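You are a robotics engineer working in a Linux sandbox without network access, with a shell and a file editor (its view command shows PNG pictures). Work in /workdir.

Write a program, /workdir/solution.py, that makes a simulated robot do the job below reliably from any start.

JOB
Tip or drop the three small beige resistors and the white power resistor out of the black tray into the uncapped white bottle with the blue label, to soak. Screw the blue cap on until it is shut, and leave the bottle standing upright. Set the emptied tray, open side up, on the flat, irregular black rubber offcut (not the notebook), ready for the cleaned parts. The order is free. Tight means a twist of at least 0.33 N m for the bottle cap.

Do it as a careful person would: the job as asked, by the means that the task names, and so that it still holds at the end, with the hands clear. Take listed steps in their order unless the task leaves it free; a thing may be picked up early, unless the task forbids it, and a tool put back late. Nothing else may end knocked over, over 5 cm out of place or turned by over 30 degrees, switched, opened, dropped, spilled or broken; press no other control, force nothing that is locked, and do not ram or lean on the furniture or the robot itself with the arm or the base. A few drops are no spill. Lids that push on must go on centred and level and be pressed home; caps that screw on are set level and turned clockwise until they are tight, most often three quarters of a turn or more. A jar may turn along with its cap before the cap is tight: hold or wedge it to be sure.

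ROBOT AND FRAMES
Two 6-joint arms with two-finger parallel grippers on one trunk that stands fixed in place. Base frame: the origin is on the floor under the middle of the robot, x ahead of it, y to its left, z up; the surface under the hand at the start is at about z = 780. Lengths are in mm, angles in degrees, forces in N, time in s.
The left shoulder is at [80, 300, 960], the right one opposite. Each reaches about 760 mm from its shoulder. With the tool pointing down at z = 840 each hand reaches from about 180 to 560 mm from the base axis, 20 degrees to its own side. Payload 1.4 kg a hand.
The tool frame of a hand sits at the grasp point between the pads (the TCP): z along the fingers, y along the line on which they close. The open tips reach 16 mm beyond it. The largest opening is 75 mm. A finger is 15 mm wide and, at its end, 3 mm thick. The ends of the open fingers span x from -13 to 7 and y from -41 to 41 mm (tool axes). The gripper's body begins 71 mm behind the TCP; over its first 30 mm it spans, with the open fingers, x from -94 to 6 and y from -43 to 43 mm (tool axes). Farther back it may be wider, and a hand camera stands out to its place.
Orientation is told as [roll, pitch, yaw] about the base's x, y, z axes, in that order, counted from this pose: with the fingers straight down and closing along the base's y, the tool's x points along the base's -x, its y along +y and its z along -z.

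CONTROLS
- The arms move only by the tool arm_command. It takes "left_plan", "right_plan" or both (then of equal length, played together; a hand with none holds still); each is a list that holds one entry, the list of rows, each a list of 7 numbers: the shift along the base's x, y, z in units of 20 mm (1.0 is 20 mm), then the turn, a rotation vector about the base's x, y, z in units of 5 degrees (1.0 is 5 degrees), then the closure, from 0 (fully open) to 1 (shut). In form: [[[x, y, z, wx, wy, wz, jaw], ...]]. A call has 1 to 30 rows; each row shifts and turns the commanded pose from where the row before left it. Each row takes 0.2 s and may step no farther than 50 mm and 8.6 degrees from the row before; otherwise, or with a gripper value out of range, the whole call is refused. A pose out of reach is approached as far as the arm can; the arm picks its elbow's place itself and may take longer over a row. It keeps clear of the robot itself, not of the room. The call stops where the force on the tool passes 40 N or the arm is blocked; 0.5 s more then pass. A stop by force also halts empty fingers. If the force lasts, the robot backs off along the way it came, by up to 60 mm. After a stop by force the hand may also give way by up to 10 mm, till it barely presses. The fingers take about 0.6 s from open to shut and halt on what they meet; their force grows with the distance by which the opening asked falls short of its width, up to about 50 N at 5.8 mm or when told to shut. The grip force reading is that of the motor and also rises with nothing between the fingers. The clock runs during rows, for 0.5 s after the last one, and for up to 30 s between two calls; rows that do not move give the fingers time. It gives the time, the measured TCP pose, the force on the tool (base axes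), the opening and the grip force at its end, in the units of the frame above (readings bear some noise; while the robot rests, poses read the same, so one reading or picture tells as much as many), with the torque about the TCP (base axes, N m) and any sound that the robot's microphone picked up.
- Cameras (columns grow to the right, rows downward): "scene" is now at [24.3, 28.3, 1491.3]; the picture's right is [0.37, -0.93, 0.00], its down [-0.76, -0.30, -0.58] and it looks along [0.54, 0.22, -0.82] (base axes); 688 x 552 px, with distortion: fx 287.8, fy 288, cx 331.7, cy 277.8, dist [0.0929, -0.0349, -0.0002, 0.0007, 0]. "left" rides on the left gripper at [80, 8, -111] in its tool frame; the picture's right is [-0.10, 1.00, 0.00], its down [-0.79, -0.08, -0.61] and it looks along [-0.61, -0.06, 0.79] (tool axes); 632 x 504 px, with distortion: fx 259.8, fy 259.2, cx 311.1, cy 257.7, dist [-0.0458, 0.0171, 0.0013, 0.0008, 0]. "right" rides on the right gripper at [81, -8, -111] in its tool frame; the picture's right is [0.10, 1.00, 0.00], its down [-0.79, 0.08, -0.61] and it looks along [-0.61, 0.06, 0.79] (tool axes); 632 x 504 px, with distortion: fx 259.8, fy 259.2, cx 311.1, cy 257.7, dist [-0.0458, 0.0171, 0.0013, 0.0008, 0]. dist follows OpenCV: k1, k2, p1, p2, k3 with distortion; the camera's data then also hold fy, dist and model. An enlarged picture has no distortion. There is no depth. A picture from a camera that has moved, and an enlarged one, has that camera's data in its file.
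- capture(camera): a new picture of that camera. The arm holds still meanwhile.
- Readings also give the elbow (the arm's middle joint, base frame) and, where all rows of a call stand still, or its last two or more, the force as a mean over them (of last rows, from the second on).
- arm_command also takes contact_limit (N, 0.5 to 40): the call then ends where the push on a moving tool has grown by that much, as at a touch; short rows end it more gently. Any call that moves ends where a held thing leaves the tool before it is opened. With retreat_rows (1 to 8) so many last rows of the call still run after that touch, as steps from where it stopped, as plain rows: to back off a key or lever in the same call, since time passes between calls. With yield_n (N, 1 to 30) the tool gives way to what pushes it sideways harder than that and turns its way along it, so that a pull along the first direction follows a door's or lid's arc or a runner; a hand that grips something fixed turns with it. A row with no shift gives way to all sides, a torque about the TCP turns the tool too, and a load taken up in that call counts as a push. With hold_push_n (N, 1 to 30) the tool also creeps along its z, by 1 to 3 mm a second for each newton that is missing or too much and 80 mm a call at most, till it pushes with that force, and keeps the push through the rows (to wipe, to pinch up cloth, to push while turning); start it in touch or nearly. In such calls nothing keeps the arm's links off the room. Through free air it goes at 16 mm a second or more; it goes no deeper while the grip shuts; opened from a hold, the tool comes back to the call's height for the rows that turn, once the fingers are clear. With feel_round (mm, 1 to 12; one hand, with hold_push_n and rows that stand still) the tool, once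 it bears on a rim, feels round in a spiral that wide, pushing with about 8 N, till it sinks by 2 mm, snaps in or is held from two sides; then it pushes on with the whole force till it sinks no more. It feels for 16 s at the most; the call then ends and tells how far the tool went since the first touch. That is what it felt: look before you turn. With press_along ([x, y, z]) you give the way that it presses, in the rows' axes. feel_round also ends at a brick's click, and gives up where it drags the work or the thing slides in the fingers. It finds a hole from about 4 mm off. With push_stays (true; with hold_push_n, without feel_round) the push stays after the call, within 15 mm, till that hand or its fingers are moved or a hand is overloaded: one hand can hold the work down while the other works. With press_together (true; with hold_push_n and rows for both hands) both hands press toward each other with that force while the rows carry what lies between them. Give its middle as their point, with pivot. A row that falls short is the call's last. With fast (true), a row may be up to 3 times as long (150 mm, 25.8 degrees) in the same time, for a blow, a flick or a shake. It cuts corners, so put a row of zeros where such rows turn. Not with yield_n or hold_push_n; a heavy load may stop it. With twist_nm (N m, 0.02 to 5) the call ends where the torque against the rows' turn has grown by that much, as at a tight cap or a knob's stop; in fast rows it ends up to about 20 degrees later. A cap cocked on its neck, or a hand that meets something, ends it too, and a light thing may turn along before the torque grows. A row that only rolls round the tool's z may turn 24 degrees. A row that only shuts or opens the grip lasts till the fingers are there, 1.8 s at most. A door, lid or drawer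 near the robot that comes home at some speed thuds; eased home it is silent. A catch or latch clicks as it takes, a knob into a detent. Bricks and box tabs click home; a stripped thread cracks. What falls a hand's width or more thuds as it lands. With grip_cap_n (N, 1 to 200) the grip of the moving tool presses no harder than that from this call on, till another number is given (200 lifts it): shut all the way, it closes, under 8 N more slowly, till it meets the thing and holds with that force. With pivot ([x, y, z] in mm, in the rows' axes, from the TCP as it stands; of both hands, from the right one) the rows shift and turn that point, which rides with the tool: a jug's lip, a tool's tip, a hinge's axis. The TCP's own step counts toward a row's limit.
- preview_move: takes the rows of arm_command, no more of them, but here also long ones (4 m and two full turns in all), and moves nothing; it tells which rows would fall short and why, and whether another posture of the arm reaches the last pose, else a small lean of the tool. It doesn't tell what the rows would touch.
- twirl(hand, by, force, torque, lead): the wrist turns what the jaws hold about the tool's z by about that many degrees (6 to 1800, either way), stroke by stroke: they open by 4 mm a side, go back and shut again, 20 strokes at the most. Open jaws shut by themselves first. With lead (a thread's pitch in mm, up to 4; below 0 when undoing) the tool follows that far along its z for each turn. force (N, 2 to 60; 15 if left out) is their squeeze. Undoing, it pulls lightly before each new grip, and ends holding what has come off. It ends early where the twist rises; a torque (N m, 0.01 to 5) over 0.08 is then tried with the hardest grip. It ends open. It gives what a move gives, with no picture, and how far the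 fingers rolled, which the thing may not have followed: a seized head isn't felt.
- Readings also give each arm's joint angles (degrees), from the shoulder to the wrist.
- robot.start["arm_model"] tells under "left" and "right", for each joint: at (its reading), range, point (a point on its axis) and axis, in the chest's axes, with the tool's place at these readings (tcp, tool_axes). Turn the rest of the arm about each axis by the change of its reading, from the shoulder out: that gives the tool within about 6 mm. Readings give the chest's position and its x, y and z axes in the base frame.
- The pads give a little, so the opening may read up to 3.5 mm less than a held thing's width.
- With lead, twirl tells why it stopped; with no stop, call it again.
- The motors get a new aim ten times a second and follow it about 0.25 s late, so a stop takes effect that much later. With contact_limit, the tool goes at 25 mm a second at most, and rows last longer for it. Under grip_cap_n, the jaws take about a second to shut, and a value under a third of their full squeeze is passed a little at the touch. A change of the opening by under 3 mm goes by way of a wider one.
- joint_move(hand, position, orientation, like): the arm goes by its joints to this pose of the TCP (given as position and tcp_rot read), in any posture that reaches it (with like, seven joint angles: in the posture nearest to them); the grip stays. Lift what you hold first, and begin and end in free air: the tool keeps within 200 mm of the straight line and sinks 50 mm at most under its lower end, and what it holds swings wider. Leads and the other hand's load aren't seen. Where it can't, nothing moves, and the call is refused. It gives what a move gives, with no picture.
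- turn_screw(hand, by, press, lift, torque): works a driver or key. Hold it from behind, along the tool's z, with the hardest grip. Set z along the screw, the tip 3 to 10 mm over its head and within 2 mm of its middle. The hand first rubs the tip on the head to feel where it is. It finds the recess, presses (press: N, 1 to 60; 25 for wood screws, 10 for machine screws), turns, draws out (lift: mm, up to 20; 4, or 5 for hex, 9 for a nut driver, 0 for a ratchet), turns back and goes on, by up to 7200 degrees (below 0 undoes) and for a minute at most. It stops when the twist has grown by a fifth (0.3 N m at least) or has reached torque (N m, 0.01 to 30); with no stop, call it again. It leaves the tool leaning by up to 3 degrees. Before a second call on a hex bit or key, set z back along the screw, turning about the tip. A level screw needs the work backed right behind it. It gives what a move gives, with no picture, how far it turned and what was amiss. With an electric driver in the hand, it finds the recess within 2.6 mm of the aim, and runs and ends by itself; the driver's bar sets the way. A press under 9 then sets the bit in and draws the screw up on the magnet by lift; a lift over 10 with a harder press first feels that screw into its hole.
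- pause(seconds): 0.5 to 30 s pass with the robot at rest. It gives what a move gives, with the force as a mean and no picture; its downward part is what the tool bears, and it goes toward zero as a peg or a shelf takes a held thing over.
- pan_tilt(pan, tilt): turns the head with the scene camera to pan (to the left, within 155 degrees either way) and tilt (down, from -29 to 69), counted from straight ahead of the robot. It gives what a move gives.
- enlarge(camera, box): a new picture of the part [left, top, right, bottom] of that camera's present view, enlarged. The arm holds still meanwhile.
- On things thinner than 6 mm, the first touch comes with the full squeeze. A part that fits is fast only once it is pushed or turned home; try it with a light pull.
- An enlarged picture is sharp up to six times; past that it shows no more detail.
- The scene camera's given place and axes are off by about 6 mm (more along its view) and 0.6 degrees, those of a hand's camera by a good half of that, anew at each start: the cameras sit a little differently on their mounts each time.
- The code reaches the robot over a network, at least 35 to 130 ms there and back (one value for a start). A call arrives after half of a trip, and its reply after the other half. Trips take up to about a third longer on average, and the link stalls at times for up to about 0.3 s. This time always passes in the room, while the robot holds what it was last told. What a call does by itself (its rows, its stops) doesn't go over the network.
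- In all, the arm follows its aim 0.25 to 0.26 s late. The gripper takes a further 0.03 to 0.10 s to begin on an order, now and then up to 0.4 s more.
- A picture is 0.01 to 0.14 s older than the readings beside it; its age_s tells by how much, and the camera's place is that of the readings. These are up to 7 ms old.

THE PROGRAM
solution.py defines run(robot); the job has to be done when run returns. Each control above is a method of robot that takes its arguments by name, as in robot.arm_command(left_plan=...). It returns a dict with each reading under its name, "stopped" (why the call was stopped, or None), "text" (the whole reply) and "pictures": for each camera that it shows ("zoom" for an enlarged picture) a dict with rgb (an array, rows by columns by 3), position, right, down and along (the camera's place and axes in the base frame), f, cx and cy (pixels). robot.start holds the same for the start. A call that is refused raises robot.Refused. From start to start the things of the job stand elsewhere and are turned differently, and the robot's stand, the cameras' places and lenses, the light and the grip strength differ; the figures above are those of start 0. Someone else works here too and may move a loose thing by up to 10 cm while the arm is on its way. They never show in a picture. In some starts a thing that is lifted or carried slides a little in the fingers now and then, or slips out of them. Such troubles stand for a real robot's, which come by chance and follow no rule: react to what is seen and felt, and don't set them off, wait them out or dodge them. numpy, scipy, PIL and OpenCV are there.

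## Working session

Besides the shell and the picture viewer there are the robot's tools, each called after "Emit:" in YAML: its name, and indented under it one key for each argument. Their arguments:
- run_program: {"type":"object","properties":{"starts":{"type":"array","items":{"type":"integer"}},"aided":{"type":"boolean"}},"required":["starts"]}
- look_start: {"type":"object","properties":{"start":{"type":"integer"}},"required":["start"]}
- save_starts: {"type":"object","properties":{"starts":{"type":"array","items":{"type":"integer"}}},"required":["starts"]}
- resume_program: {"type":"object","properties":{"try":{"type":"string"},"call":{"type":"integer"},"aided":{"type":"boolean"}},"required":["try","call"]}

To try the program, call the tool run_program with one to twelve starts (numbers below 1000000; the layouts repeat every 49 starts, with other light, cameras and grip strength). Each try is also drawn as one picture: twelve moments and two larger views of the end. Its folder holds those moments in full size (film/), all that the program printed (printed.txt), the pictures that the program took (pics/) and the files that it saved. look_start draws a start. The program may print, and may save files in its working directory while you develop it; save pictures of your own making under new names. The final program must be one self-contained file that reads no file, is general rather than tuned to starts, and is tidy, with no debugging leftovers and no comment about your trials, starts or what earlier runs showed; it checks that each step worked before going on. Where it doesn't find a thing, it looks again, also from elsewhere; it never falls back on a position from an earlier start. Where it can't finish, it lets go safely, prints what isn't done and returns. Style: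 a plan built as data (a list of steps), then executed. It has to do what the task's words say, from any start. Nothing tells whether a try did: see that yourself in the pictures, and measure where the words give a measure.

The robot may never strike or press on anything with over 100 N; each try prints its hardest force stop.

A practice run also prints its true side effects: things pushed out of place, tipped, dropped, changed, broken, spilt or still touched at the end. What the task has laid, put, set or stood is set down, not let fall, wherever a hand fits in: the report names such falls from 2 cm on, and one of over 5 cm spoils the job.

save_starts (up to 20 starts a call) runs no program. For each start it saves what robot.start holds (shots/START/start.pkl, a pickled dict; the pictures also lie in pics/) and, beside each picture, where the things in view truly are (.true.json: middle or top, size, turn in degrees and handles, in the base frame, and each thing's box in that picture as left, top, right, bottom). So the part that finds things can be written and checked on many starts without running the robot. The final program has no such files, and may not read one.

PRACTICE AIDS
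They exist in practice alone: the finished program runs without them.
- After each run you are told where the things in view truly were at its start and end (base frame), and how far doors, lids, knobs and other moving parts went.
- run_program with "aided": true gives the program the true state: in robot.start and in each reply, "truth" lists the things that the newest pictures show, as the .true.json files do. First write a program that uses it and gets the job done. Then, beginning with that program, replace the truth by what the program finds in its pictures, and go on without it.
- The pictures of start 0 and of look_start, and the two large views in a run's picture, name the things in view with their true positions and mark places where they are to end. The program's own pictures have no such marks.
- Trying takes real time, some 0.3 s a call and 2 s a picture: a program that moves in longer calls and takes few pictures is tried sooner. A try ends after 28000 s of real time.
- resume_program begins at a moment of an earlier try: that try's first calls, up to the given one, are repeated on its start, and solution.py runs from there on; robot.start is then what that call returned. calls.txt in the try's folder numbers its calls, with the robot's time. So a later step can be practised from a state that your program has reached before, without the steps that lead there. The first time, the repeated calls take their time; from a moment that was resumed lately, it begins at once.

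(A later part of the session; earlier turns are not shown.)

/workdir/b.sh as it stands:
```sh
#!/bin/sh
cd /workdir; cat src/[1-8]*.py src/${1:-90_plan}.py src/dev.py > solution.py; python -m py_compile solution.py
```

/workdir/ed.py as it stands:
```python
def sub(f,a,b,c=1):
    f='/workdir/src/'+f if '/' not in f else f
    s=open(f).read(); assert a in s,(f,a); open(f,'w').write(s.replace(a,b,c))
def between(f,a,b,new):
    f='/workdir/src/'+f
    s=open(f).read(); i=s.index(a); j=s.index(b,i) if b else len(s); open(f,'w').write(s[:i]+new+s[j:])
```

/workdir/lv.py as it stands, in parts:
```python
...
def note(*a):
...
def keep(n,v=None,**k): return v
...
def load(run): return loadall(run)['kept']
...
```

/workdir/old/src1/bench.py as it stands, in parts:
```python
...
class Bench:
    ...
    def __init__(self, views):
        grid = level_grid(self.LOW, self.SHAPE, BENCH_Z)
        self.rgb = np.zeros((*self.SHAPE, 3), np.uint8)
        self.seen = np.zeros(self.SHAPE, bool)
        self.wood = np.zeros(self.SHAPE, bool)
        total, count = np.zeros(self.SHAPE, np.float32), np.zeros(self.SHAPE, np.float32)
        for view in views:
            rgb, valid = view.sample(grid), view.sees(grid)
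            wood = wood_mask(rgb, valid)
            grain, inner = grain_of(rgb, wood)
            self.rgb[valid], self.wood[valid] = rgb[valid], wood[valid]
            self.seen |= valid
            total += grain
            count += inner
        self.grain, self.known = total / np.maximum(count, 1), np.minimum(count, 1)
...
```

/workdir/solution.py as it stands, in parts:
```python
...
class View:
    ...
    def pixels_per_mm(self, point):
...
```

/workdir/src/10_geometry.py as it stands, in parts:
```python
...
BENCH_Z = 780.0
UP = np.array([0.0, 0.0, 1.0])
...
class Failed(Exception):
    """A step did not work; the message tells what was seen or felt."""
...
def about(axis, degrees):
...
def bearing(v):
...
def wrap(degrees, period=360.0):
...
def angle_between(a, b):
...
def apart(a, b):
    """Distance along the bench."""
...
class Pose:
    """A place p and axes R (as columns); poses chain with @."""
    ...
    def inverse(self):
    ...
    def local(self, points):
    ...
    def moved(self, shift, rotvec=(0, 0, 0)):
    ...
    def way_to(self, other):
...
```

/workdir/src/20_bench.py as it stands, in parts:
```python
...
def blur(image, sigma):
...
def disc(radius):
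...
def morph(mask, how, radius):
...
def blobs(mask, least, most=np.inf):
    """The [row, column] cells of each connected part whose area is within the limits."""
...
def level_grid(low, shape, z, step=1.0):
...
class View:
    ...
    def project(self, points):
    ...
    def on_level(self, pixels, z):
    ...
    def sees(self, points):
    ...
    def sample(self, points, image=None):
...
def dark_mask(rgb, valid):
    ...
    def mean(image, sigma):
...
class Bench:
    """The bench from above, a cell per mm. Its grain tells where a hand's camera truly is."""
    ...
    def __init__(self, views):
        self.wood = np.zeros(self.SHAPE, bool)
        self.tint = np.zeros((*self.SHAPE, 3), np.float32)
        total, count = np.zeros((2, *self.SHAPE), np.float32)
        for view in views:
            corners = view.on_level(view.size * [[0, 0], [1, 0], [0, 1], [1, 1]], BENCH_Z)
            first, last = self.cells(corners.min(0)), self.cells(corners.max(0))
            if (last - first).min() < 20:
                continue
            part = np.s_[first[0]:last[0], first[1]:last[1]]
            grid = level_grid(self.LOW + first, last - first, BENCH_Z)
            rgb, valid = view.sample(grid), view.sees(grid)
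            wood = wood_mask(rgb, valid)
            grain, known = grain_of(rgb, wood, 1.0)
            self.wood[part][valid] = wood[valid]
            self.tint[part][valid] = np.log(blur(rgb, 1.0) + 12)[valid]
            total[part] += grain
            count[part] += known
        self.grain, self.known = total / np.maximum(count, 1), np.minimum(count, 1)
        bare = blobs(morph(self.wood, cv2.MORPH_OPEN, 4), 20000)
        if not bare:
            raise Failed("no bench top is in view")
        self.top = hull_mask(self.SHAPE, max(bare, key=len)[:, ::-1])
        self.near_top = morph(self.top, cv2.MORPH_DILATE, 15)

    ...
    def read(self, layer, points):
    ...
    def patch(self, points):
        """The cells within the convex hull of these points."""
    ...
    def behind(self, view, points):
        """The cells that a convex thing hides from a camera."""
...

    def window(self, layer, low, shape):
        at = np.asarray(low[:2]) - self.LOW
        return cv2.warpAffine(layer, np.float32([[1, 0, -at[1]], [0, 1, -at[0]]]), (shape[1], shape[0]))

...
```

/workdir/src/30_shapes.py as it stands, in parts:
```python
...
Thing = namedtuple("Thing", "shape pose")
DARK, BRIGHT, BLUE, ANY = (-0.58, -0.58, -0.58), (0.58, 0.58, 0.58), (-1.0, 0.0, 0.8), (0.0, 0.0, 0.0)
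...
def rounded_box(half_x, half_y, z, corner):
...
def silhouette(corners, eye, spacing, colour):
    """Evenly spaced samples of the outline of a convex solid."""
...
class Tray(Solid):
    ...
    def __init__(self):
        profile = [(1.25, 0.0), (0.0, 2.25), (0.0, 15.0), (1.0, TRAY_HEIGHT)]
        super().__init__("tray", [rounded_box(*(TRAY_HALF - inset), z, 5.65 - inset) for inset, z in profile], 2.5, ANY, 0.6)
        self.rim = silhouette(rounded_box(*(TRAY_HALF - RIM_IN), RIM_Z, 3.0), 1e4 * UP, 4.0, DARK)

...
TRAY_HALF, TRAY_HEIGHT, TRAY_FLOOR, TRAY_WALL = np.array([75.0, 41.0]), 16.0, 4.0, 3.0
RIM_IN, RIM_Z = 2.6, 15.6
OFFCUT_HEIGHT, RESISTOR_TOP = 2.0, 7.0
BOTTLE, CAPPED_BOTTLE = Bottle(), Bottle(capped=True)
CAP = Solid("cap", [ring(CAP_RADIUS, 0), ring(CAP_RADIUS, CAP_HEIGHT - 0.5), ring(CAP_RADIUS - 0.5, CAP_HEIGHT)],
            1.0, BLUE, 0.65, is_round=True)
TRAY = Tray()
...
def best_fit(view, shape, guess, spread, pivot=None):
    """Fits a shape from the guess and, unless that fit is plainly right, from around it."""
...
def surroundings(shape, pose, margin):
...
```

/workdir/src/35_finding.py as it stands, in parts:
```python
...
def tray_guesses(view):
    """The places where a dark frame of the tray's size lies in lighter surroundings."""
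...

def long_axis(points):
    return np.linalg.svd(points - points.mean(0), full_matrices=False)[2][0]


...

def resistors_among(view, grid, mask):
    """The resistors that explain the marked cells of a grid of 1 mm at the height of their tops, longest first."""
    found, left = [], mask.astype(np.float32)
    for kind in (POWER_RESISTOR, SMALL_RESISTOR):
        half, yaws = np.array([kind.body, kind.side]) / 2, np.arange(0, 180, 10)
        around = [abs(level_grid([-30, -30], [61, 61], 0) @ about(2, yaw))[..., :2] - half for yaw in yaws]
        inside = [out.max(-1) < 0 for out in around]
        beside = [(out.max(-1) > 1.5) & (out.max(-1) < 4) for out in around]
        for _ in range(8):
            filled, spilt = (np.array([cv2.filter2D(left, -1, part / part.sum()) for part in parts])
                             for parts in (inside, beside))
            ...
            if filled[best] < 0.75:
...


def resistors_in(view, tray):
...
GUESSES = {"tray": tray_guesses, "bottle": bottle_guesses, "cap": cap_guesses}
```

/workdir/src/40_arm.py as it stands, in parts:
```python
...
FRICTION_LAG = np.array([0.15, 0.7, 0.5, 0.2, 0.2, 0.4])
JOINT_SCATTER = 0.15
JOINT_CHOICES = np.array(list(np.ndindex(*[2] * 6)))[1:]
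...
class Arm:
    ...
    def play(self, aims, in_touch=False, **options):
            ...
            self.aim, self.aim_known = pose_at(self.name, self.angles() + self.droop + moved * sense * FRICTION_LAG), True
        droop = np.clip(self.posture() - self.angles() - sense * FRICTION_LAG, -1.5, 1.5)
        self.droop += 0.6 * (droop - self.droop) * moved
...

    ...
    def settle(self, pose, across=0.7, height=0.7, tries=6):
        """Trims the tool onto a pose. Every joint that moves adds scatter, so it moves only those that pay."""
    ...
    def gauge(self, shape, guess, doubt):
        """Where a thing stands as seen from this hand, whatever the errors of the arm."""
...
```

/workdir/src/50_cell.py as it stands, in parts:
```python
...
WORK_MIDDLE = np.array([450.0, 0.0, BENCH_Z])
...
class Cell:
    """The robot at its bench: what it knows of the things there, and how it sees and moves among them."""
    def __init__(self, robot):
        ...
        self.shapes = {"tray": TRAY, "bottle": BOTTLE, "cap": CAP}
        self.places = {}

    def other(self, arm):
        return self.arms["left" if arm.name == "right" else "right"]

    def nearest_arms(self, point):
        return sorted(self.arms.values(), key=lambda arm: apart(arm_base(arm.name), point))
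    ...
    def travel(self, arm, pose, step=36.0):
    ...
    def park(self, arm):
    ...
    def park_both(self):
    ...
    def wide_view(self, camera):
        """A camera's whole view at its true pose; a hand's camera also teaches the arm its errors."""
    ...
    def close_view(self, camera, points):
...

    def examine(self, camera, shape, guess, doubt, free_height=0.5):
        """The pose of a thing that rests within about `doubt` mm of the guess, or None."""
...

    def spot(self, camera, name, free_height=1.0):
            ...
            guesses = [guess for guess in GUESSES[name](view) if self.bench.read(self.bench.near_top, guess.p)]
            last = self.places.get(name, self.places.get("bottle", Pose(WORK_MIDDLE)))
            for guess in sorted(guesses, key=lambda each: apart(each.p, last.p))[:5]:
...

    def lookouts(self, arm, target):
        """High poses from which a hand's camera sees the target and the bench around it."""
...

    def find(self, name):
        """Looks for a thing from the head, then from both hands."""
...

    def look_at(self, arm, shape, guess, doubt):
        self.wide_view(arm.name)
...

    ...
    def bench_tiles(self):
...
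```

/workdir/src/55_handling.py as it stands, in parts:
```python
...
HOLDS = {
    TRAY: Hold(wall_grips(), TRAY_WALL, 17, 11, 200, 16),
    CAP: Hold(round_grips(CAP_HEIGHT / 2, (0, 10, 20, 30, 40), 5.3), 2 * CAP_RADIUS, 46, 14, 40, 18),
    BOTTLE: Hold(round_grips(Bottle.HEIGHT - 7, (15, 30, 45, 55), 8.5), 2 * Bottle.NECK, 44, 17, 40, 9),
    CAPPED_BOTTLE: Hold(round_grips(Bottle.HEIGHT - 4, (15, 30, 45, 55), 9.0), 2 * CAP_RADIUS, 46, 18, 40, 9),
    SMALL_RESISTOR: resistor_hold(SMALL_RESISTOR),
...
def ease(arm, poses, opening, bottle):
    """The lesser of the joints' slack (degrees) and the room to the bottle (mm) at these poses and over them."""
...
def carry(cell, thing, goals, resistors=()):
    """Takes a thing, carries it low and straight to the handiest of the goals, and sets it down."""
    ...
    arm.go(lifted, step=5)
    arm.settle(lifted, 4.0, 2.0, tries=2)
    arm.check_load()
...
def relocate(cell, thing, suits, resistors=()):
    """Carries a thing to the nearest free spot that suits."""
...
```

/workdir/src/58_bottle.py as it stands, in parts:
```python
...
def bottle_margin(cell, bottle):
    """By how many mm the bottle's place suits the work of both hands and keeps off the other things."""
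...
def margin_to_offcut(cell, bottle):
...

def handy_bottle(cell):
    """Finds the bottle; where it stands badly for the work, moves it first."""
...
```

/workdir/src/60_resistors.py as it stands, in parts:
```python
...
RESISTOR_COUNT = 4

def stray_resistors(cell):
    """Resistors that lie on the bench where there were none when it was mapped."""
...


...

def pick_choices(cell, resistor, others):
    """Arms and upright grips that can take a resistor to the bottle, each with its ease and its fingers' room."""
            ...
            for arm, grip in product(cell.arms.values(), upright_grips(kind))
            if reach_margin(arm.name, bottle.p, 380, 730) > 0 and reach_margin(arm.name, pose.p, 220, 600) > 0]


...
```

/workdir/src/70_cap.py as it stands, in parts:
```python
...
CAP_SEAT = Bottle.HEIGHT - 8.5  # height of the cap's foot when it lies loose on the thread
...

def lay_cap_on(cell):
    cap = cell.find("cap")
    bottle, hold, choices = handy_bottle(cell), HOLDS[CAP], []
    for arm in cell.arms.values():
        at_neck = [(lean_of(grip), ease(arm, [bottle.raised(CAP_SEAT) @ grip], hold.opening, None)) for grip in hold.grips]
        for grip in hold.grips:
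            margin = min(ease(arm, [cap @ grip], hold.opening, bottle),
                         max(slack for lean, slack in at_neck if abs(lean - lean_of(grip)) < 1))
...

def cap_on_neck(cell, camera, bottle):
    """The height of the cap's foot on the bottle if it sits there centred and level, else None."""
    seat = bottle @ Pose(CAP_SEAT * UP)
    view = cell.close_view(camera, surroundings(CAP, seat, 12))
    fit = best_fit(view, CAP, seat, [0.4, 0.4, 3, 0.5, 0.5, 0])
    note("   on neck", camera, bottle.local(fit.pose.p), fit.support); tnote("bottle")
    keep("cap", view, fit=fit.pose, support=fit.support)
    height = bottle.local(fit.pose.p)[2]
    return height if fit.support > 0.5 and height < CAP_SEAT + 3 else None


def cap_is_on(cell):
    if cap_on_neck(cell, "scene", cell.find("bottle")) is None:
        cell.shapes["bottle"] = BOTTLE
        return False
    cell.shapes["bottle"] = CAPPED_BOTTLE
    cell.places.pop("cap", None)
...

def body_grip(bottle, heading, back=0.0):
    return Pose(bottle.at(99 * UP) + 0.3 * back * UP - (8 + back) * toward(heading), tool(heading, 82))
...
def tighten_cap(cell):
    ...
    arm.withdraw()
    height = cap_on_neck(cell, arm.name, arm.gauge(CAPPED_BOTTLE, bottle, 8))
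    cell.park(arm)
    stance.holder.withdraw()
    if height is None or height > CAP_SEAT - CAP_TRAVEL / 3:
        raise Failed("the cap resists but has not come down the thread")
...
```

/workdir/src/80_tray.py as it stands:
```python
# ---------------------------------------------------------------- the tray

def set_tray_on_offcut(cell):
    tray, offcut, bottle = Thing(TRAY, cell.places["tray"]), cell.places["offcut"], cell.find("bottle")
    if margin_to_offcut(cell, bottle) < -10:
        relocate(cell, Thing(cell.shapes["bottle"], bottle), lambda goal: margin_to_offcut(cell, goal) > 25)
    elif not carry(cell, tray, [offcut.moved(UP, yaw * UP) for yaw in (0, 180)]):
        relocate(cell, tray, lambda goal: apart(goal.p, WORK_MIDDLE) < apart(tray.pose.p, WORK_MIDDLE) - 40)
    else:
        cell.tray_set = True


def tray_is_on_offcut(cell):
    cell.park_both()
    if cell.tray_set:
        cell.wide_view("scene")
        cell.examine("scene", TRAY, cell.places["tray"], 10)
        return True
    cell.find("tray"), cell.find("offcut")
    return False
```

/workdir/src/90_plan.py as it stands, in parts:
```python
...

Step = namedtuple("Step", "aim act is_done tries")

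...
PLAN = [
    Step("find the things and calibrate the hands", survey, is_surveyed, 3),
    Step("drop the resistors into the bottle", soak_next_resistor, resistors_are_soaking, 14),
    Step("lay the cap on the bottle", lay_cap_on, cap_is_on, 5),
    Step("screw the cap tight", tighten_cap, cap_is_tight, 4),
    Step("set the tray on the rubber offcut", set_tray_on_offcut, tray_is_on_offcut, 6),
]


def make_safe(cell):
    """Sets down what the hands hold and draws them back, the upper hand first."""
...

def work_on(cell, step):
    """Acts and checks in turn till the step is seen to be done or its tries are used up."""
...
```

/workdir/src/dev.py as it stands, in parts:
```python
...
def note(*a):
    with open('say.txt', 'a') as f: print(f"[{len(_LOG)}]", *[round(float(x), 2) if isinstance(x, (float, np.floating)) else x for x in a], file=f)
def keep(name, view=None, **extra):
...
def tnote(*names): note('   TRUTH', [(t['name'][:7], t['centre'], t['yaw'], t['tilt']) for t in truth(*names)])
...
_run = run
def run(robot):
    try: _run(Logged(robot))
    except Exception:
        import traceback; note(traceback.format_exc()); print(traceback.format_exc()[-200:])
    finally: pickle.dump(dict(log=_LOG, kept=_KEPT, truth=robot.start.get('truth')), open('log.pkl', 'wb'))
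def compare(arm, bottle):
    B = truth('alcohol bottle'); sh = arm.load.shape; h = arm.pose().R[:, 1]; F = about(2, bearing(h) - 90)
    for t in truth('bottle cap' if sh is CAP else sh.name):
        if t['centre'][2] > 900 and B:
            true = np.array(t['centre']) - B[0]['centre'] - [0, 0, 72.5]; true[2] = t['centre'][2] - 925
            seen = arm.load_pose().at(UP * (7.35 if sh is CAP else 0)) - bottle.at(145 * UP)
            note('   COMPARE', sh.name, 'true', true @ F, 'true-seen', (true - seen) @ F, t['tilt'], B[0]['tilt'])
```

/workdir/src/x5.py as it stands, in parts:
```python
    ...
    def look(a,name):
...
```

View /workdir/v/a.png

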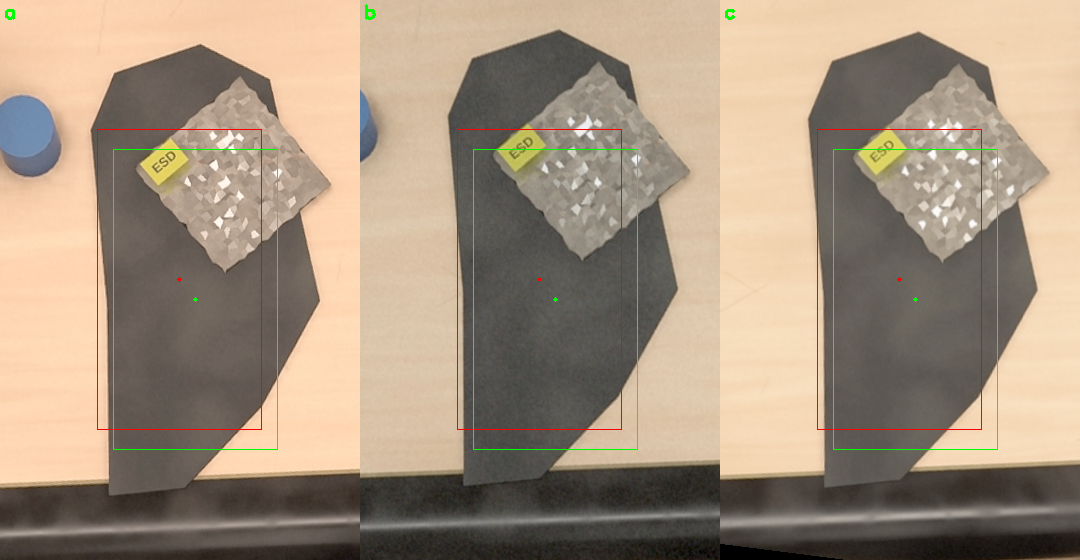

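```bash
cd /workdir && cp -r src old/src_ctx4 && grep -n -B12 -A22 "left the tool" runs/016_start19/say.txt | sed 's/   */ /g' | cut -c1-200; ls -l --time-style=full-iso runs/016_start0/pics | awk 'NR%40==2{print $7,$9}'; ls -l --time-style=full-iso runs/016_start0 | awk '{print $7,$9}'
```

```text
108-[114] match 0.71 [0, 0, 0]
109-[114] fix right [-0. -0.1 -0.2 0.1 -0.1 0. ]
110-[115] examine right tray [ 0.1 0.1 -0.1 0. 0. -0. ] 0.81
111-[115] settle [ 1. 0.8 1.7 -0. -0.2 0.1]
112-[116] settle [-0.8 -0. -0.1 -0.2 0.6 0.1]
113-[117] go [ 1.1 -0.4 0.1 -0. -0.2 0. ]
114-[117] settle [ 1.1 -0.4 -0.9 -0. -0.2 0. ]
115-[118] settle [ 1.2 -0.3 0.8 0.1 -0.4 -0.4]
116-[119] settle [-0.2 0.1 -0.5 0.2 0.1 0.1]
117-[121] gripped tray 1.8 60.1 [-1.4 -0.4 -0.8 0.2 0.4 0. ]
118-[122] go [-3.4 1.1 -2.1 0.1 0.6 0.1]
119-[122] settle [-3.4 1.1 -2.1 0.1 0.6 0.1]
120:[123] >> arm_command stopped in row 1 (right hand): the held thing left the tool; the commanded pose is now the measured one ['stopped in row 1 (right hand): the held thing left the tool; the comm
121:[123] FAILED the right hand was stopped: stopped in row 1 (right hand): the held thing left the tool; the commanded pose is now the measured one
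122-[125] route right 0 -3.0 [-8. 0. 85. 60. 90. 0.]
123-[128] examine scene tray [-2.7 -0.3 0. -0. -0. -0.3] 0.89
124-[128] found tray <[ 288.3 -373.3 780. ] x[-0.91, 0.41, -0.0] z[-0.0, 0.0, 1.0]>
125-[129] resistor power resistor 1.0 Fit(pose=<[ 292.4 -376.5 789. ] x[-0.41, -0.91, 0.0] z[0.0, -0.0, 1.0]>, support=0.9777777777777777)
126-[129] resistor small resistor 1.0 Fit(pose=<[ 315.3 -386.7 788.5] x[-0.41, -0.91, -0.0] z[0.0, -0.0, 1.0]>, support=0.9701492537313433)
127-[129] resistor small resistor 1.0 Fit(pose=<[ 269.7 -366.4 788.5] x[-0.41, -0.91, -0.0] z[0.0, -0.0, 1.0]>, support=0.9701492537313433)
128-[129] resistor small resistor 1.0 Fit(pose=<[ 247. -356.1 788.5] x[-0.41, -0.91, -0.0] z[0.0, -0.0, 1.0]>, support=0.9701492537313433)
129-[129] LOOSE [Thing(shape=power resistor, pose=<[ 292.4 -376.5 789. ] x[-0.41, -0.91, 0.0] z[0.0, -0.0, 1.0]>), Thing(shape=small resistor, pose=<[ 315.3 -386.7 788.5] x[-0.41, -0.91, -0.0] z[0.0, 
130-[129] ACT drop the resistors into the bottle
131-[131] examine scene bottle [ 0.4 -1.3 0.3 -0. -0. 0. ] 0.59
132-[131] found bottle <[ 494.8 -140. 780.3] x[1.0, 0.0, 0.0] z[-0.0, 0.0, 1.0]>
133-[132] CARRY tray 16.19 right <[ 26.5 -39.5 22. ] x[1.0, -0.0, 0.0] z[0.0, 0.0, -1.0]> <[ 312.3 -385.3 780. ] x[-0.91, 0.41, 0.0] z[0.0, 0.0, 1.0]>
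134-[133] route right 0 -3.0 [ -7.7 7.2 129. 43.2 93.2 16.2]
135-[136] match 0.67 [0, 0, 0]
136-[136] fix right [-1.9 -2.2 0. 0.2 -0.3 0.3]
137-[137] examine right tray [ 2.9 -3.5 -0.4 0. -0. 0.2] 0.89
138-[138] go [ 1.6 -1.5 1.5 -0.1 -0.5 -0.2]
139-[138] settle [ 1.6 -1.5 1.5 -0.1 -0.5 -0.2]
140-[139] settle [ 0.8 0.1 -0. -0.2 -0.1 0.1]
141-[141] match 0.69 [0, 0, 0]
142-[141] fix right [ 0.7 2. -0.6 -0. 0.1 0.2]
143-[142] examine right tray [ 0.5 0.6 0. 0. 0. -0.1] 0.9
00:00:00.000000000 000_left.json
00:00:00.000000000 033_left.json
00:00:00.000000000 078_zoom.json
00:00:00.000000000 146_zoom.json
00:00:00.000000000 208_zoom.json
00:00:00.000000000 261_zoom.json
00:00:00.000000000 313_right.json
00:00:00.000000000 363_zoom.json
00:00:00.000000000 400_zoom.json
00:00:00.000000000 438_zoom.json
00:00:00.000000000 551_zoom.json
 
00:00:00.000000000 calls.txt
04:20:27.953791598 film
00:00:00.000000000 film.png
04:19:43.189793608 log.pkl
04:19:42.651364063 pics
04:19:43.069793613 printed.txt
04:19:43.049793614 say.txt
03:30:14.117930093 solution.py
```

```bash
cd /workdir && cat > e1.py <<'E'
from ed import *
# shapes
sub('30_shapes.py','2.5, ANY, 0.6)\n        self.rim = silhouette(rounded_box(*(TRAY_HALF - RIM_IN), RIM_Z, 3.0), 1e4 * UP, 4.0, DARK)','2.5, ANY, 0.65)\n        self.rim = silhouette(rounded_box(*(TRAY_HALF - 2.6), TRAY_HEIGHT - 0.4, 3.0), 1e4 * UP, 4.0, DARK)')
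sub('30_shapes.py','RIM_IN, RIM_Z = 2.6, 15.6\n','')
# bench
sub('20_bench.py','self.tint = np.zeros((*self.SHAPE, 3), np.float32)','self.rgb = np.zeros((*self.SHAPE, 3), np.uint8)')
sub('20_bench.py','self.tint[part][valid] = np.log(blur(rgb, 1.0) + 12)[valid]','self.rgb[part][valid] = rgb[valid]')
sub('20_bench.py','    def window(self','''    def specks(self):
        """How each cell's colour differs from that of its surroundings."""
        return np.log((blur(self.rgb, 1.0) + 12) / (cv2.medianBlur(self.rgb, 45) + np.float32(12)))

    def window(self''')
# finding
between('35_finding.py','def long_axis','def resistors_among','''def tray_rim_guesses(view, near):
    """The places around a point where straight edges, however faint, make up a frame of the tray's size."""
    tone, half, frames = np.log(blur(view.rgb.mean(-1), 1.0) + 12), np.rint(TRAY_HALF / 2 - 0.6).astype(int), []
    for yaw in range(0, 180, 3):
        frame = Pose([*near[:2], BENCH_Z + OFFCUT_HEIGHT], about(2, yaw))
        grid = level_grid([-200, -200], [201, 201], TRAY_HEIGHT, 2.0)
        seen = morph(view.sees(frame.at(grid)), cv2.MORPH_ERODE, 1)
        score = 0
        for axis, slope in enumerate(np.gradient(view.sample(frame.at(grid), tone))):
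            short, whole = (np.roll([length, 1], axis).tolist() for length in (12, 2 * half[1 - axis] - 5))
            line = cv2.blur(cv2.dilate(abs(cv2.blur(slope * seen, short)).clip(0, 0.03), disc(1)), whole)
            score = score + np.roll(line, half[axis], axis) + np.roll(line, -half[axis], axis)
        best = np.unravel_index(blur(score, 1.0).argmax(), score.shape)
        frames.append((score[best], frame @ Pose(grid[best] * [1, 1, 0])))
    return [pose for _, pose in sorted(frames, key=lambda each: -each[0])[:2]]


def rubber_in(view, bench, tray):
    """Points all over the offcut's bare rubber: a dark patch that is neither a box nor a strip."""
    grid = level_grid(Bench.LOW, Bench.SHAPE, BENCH_Z + OFFCUT_HEIGHT)
    dark = dark_mask(view.sample(grid), view.sees(grid)) & morph(bench.top, cv2.MORPH_ERODE, 3)
    if tray:
        dark &= ~bench.behind(view, surroundings(TRAY, tray, 6))
    for cells in blobs(morph(dark, cv2.MORPH_OPEN, 6), 8000, 24000):
        hull = cv2.convexHull(cells.astype(np.int32))
        width, length = sorted(cv2.minAreaRect(hull)[1])
        note("   offcut?", len(cells), width, length, cv2.contourArea(hull) / width / length)
        if 75 < width < 140 and 165 < length < 270 and cv2.contourArea(hull) < 0.9 * width * length:
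            return grid[cells[:, 0], cells[:, 1]]
    return None


def long_axis(points):
    return np.linalg.svd(points - points.mean(0), full_matrices=False)[2][0]


def middle_of(rubber, bench):
    """The offcut's pose, with x along it: on its midline, abreast of the middle of its bare part."""
    whole = np.argwhere(bench.patch(rubber)) + Bench.LOW
    pose = Pose([*whole.mean(0), BENCH_Z + OFFCUT_HEIGHT], about(2, bearing(long_axis(whole))))
    return pose @ Pose(pose.local(rubber.mean(0)) * [1, 0, 0])


''')
# arm
sub('40_arm.py','sense * FRICTION_LAG, -1.5, 1.5)','sense * FRICTION_LAG, -DROOP_LIMIT, DROOP_LIMIT)')
sub('40_arm.py','JOINT_SCATTER = 0.15','DROOP_LIMIT = np.array([1.0, 3.0, 3.0, 3.0, 1.5, 1.5])\nJOINT_SCATTER = 0.15')
# cell
sub('50_cell.py','''        self.places = {}
''','''        self.places = {}
        self.rubber = None
        self.bottle_home = None
        self.loose, self.soaking = [], 0
        self.cap_seated = self.cap_tight = False
''')
between('50_cell.py','    def examine(','    def lookouts','''    def is_on_offcut(self, shape, pose):
        offcut = self.places.get("offcut")
        return bool(offcut) and (abs(offcut.local(pose.at(shape.corners))[:, :2]) < OFFCUT_HALF).all(1).any()

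    def examine(self, camera, shape, guess, doubt, free_height=0.5):
        """The pose of a thing that rests within about `doubt` mm of the guess, or None."""
        view = self.close_view(camera, surroundings(shape, guess, 8 + doubt))
        rise, tilt = (3.0, 2.0) if shape.name != "bottle" and self.is_on_offcut(shape, guess) else (free_height, 0.2)
        best = best_fit(view, shape, guess, [doubt, doubt, rise, tilt, tilt, 0 if shape.is_round else 5])
        note("   examine", camera, shape.name, guess.way_to(best.pose), best.support)
        keep(shape.name, view, fit=best.pose, support=best.support, camera=camera)
        return best.pose if best.support > shape.least_support else None

    def guesses(self, camera, name):
        """Where a thing may be in a camera's present view, nearest to its last place first."""
        last = self.places.get(name, self.places.get("bottle", Pose(WORK_MIDDLE)))
        guesses = [guess for guess in GUESSES[name](self.wide_view(camera)) if self.bench.read(self.bench.near_top, guess.p)]
        if name == "tray" and name in self.places and self.is_on_offcut(TRAY, last):
            yield last
        yield from sorted(guesses, key=lambda each: apart(each.p, last.p))[:5]
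        if name == "tray" and "offcut" in self.places:
            near = self.places["offcut"].p
            yield from tray_rim_guesses(keep("rim", self.close_view(camera, near + rounded_box(180, 180, 0, 60))), near)

    def spot(self, camera, name, free_height=1.0):
        """Seeks a thing in all of a camera's present view, and notes its place."""
        if name == "offcut":
            rubber, pose = rubber_in(self.wide_view(camera), self.bench, self.places.get("tray")), None
            if rubber is not None:
                self.rubber, pose = rubber, middle_of(rubber, self.bench)
        else:
            poses = (self.examine(camera, self.shapes[name], guess, 12, free_height) for guess in self.guesses(camera, name))
            pose = next(filter(None, poses), None)
        if pose:
            self.places[name] = pose
        return pose

    def hidden(self, view, margin):
        """The cells of the bench that the known things hide from a camera."""
        return np.any([self.bench.behind(view, surroundings(self.shapes[name], self.places[name], margin))
                       for name in self.shapes.keys() & self.places.keys()], 0)

''')
sub('30_shapes.py','OFFCUT_HEIGHT, RESISTOR_TOP = 2.0, 7.0','OFFCUT_HALF, OFFCUT_HEIGHT = np.array([120.0, 60.0]), 2.0\nRESISTOR_TOP = 7.0')
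# handling
sub('55_handling.py','44, 17, 40, 9)','44, 17, 40, 14)'); sub('55_handling.py','46, 18, 40, 9)','46, 18, 40, 14)')
sub('55_handling.py','arm.settle(lifted, 4.0, 2.0, tries=2)','arm.settle(lifted, 4.0, 2.0, tries=3); tnote(shape.name)')
# bottle
between('58_bottle.py','def handy_bottle',None,'''def move_bottle(cell, suits):
    bottle = cell.places["bottle"]
    cell.bottle_home = cell.bottle_home or bottle
    relocate(cell, Thing(cell.shapes["bottle"], bottle), suits)


def handy_bottle(cell):
    """Finds the bottle; where it stands badly for the work, moves it first."""
    if bottle_margin(cell, cell.find("bottle")) < 0:
        move_bottle(cell, lambda goal: bottle_margin(cell, goal) > 14)
        cell.find("bottle")
    return cell.places["bottle"]


def bring_bottle_back(cell):
    move_bottle(cell, lambda goal: apart(goal.p, cell.bottle_home.p) < 28)


def bottle_is_back(cell):
    """The bottle stands upright, and near where it stood unless that place is needed for the tray."""
    bottle, home = cell.find("bottle"), cell.bottle_home
    return home is None or apart(bottle.p, home.p) < 42 or margin_to_offcut(cell, home) < -10


''')
# resistors
between('60_resistors.py','def stray_resistors','def pick_choices','''def strays_seen(cell, camera):
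    """Resistors among the specks that were not on the bench when it was mapped."""
    wide = cell.wide_view(camera)
    specks = Bench(cell.bench_tiles() if camera == "scene" else [wide]).specks()
    new = np.minimum(*(np.linalg.norm(each, axis=-1) for each in (specks, specks - cell.bench.specks()))) > 0.09
    new &= cell.bench.top & ~cell.hidden(wide, 1)
    spots = [Bench.LOW + cells.mean(0).round() for cells in blobs(morph(morph(new, cv2.MORPH_CLOSE, 2), cv2.MORPH_OPEN, 3), 120, 1800)]
    for spot in sorted(spots, key=lambda each: sum(apart(each, cell.places[name].p) for name in ("tray", "bottle")))[:6]:
        grid = level_grid(spot - 45, [91, 91], BENCH_Z + RESISTOR_TOP)
        view = keep("stray", cell.close_view(camera, grid.reshape(-1, 3)))
        found = resistors_among(view, grid, cell.bench.read(new, view.on_level(view.project(grid), BENCH_Z)))
        if found:
            return found
    return []


def loose_resistors(cell):
    """The resistors in the tray or, where some are unaccounted for once it is empty, those beside it."""
    tray = cell.find("tray")
    found = resistors_in(keep("res", cell.close_view("scene", surroundings(TRAY, tray, 10))), tray)
    if found or cell.soaking >= RESISTOR_COUNT:
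        return found
    return cell.search(partial(strays_seen, cell), cell.find("bottle").p)


''')
between('50_cell.py','    def find(self','    def look_at','''    def search(self, look, target):
        """Looks from the head, then from both hands around the target, till `look` gives something."""
        self.park_both()
        found = look("scene")
        for arm in self.nearest_arms(target):
            for lookout in self.lookouts(arm, target):
                if not found:
                    self.travel(arm, lookout)
                    found = look(arm.name)
            self.park(arm)
        return found

    def find(self, name):
        pose = self.search(partial(self.spot, name=name), self.last_place(name).p)
        if pose is None:
            raise Failed(f"the {name} is not to be seen")
        note("found", name, pose)
        return pose

''')
sub('50_cell.py','last = self.places.get(name, self.places.get("bottle", Pose(WORK_MIDDLE)))','last = self.last_place(name)')
sub('50_cell.py','    def is_on_offcut','''    def last_place(self, name):
        return self.places.get(name, self.places.get("bottle", Pose(WORK_MIDDLE)))

    def is_on_offcut''')
sub('60_resistors.py','pose.p, 220, 600','pose.p, 185, 600')
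# cap
between('70_cap.py','def lay_cap_on','    for arm in cell.arms.values():','''def cap_on_neck(cell, camera, bottle):
    """The cap's pose in the bottle's frame if it is seen on the neck, else None."""
    seat = bottle @ Pose(CAP_SEAT * UP)
    view = cell.close_view(camera, surroundings(CAP, seat, 12))
    fit = best_fit(view, CAP, seat, [1.5, 1.5, 3, 3, 3, 0] if camera == "scene" else [0.7, 0.7, 3, 2, 2, 0])
    note("   on neck", camera, bottle.inverse() @ fit.pose, fit.support); tnote("bottle")
    keep("cap", view, fit=fit.pose, support=fit.support)
    return bottle.inverse() @ fit.pose if fit.support > 0.35 else None


def lay_cap_on(cell):
    bottle, hold, choices = cell.places["bottle"], HOLDS[CAP], []
    askew = cap_on_neck(cell, "scene", bottle)
    cap = bottle @ askew if askew else cell.find("cap")
    bottle = bottle if askew else handy_bottle(cell)
''')
sub('70_cap.py','ease(arm, [cap @ grip], hold.opening, bottle)','ease(arm, [cap @ grip], hold.opening, None if askew else bottle)')
s=open('src/70_cap.py').read()
i=s.index('def cap_on_neck',s.index('def lay_cap_on')); j=s.index('def body_grip')
s=s[:i].rstrip()+'''
    cap = cap_on_neck(cell, arm.name, arm.gauge(CAPPED_BOTTLE, bottle, 6))
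    if not (cap and cap.p[2] < CAP_SEAT + 3 and angle_between(cap.R[:, 2], UP) < 6):
        raise Failed("the cap does not sit level on the neck")
    cell.cap_seated = True


def cap_is_on(cell):
    if cap_on_neck(cell, "scene", cell.find("bottle")):
        cell.shapes["bottle"] = CAPPED_BOTTLE
        cell.places.pop("cap", None)
    else:
        cell.shapes["bottle"] = BOTTLE
        cell.cap_seated = cell.cap_tight = False
    return cell.cap_seated


'''+s[j:]
open('src/70_cap.py','w').write(s)
sub('70_cap.py','height = cap_on_neck(cell, arm.name, arm.gauge(CAPPED_BOTTLE, bottle, 8))','cap = cap_on_neck(cell, arm.name, arm.gauge(CAPPED_BOTTLE, bottle, 8))')
sub('70_cap.py','if height is None or height > CAP_SEAT','if cap is None or cap.p[2] > CAP_SEAT')
open('src/80_tray.py','w').write('''# ---------------------------------------------------------------- the tray

def offcut_has_stayed(cell):
    """Whether rubber still shows wherever it did, as far as nothing hides it."""
    view = cell.wide_view("scene")
    rubber = cell.rubber[~cell.bench.read(cell.hidden(view, 5), cell.rubber)]
    dark = dark_mask(view.rgb, view.covered == 0).astype(np.float32)
    share = view.sample(rubber[None], dark).mean() if len(rubber) > 300 else 0.0
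    note("   rubber", len(rubber), share)
    return share > 0.75


def set_tray_on_offcut(cell):
    tray, bottle = Thing(TRAY, cell.places["tray"]), cell.find("bottle")
    if not (offcut_has_stayed(cell) or cell.spot("scene", "offcut")):
        if cell.is_on_offcut(*tray):
            relocate(cell, tray, lambda goal: apart(goal.p, tray.pose.p) > 120)
            return
        cell.find("offcut")
    if margin_to_offcut(cell, bottle) < -10:
        move_bottle(cell, lambda goal: margin_to_offcut(cell, goal) > 14)
    elif not carry(cell, tray, [cell.places["offcut"].moved(UP, yaw * UP) for yaw in (0, 180)]):
        relocate(cell, tray, lambda goal: apart(goal.p, WORK_MIDDLE) < apart(tray.pose.p, WORK_MIDDLE) - 40)


def tray_is_on_offcut(cell):
    tray, offcut = cell.find("tray"), cell.places["offcut"]
    keep("rim", cell.close_view("scene", offcut.p + rounded_box(180, 180, 0, 60)))  #DEV
    return apart(tray.p, offcut.p) < 12 and abs(wrap(tray.yaw - offcut.yaw, 180)) < 12 and offcut_has_stayed(cell)


''')
sub('90_plan.py','Step = namedtuple("Step", "aim act is_done tries")','Step = namedtuple("Step", "aim act is_done tries steps_back", defaults=[0])')
sub('90_plan.py','cap_is_tight, 4)','cap_is_tight, 4, steps_back=1)')
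sub('90_plan.py','tray_is_on_offcut, 6),\n','tray_is_on_offcut, 6),\n    Step("leave the bottle upright where it stood", bring_bottle_back, bottle_is_back, 4),\n')
between('90_plan.py','def work_on',None,'''def run(robot):
    """Checks and acts in turn, and goes on to the next step only once this one is seen to be done."""
    cell, tries_left, at = Cell(robot), [step.tries for step in PLAN], 0
    while at < len(PLAN) and tries_left[at] >= 0:
        step, steps_back = PLAN[at], 0
        try:
            if step.is_done(cell):
                at += 1
                continue
            if tries_left[at]:
                note("ACT", step.aim)
                step.act(cell)
        except Failed as why:
            print(f"Trying to {step.aim}: {why}.")
            note("FAILED", why)
            make_safe(cell)
            steps_back = step.steps_back
        tries_left[at] -= 1
        at -= steps_back
    print("Done." if at == len(PLAN) else "Not done: " + "; ".join(step.aim for step in PLAN[at:]) + ".")
''')
sub('dev.py','''print(f"[{len(_LOG)}]",''','''print(f"[{len(_LOG)}]", *([_time.strftime('%H:%M:%S'), round(_time.process_time())] if a[0] in ('ACT', 'END') else []),''')
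sub('dev.py',"    finally: pickle","    finally: note('END'); pickle")
E
python e1.py && ./b.sh && cat > t18.py <<'E'
from lv import *
for run in ('16.0','16.19'):
    L=load(run); l=L[-1]; v=l['view']; print(l['name'],l['fit'])
    t=time.time(); g=tray_rim_guesses(v,l['fit'].p+[30,20,0]); print(g,time.time()-t)
    print(best_fit(v,TRAY,g[0],[12,12,3,2,2,5]))
    tiles=[l['view'] for l in L if l['name']=='map'][:7]; b=Bench(tiles)
    S=[l['view'] for l in L if l['name']=='scene']
    r=rubber_in(S[3],b,tray_guesses(S[3])[0]); print(r.mean(0),middle_of(r,b))
    print('wide',tray_rim_guesses(S[-1],l['fit'].p+[30,20,0]))
E
python t18.py
```

```text
tray <[441.2  93.7 783. ] x[1.0, -0.02, 0.0] z[-0.0, 0.0, 1.0]>
[<[437.2  95.7 782. ] x[1.0, 0.0, 0.0] z[0.0, 0.0, 1.0]>, <[436.2  93.9 782. ] x[1.0, 0.05, 0.0] z[0.0, 0.0, 1.0]>] 0.688194990158081
Fit(pose=<[439.3  92.6 787.1] x[1.0, -0.03, 0.04] z[-0.04, 0.02, 1.0]>, support=0.8162544169611308)
[445.51  92.49 782.  ] <[445.4  88.5 782. ] x[1.0, -0.04, 0.0] z[0.0, 0.0, 1.0]>
wide [<[439.2  91.7 782. ] x[1.0, 0.0, 0.0] z[0.0, 0.0, 1.0]>, <[438.3  92.  782. ] x[1.0, 0.05, 0.0] z[0.0, 0.0, 1.0]>]
tray <[ 429.4 -266.1  783. ] x[-0.69, 0.72, -0.0] z[-0.0, 0.0, 1.0]>
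[<[ 424.2 -261.7  782. ] x[-0.54, 0.84, 0.0] z[0.0, 0.0, 1.0]>, <[ 425.1 -263.5  782. ] x[-0.59, 0.81, 0.0] z[0.0, 0.0, 1.0]>] 0.7118725776672363
Fit(pose=<[ 428.1 -265.4  784.6] x[-0.68, 0.73, -0.03] z[-0.02, 0.02, 1.0]>, support=0.725)
[ 428.09 -268.9   782.  ] <[ 425.3 -271.5  782. ] x[0.68, -0.73, 0.0] z[0.0, 0.0, 1.0]>
wide [<[ 424.  -264.4  782. ] x[-0.71, 0.71, 0.0] z[0.0, 0.0, 1.0]>, <[ 424.9 -263.4  782. ] x[-0.74, 0.67, 0.0] z[0.0, 0.0, 1.0]>]
```

```bash
cd /workdir && python - <<'E'
from ed import *
sub('35_finding.py','''    tone, half, frames = np.log(blur(view.rgb.mean(-1), 1.0) + 12), np.rint(TRAY_HALF / 2 - 0.6).astype(int), []
''','''    tone = np.log(blur(view.rgb.mean(-1), max(view.pixels_per_mm(near), 0.8)) + 12)
    half, frames = np.rint(TRAY_HALF / 2 - 0.6).astype(int), []
''')
E
./b.sh && echo "PLAN = PLAN[:1]" >> solution.py; (top -b -d 30 -n 12 -w 150 | grep -A4 "PID" > /tmp/top.txt &)
```

```text
(no output)
```

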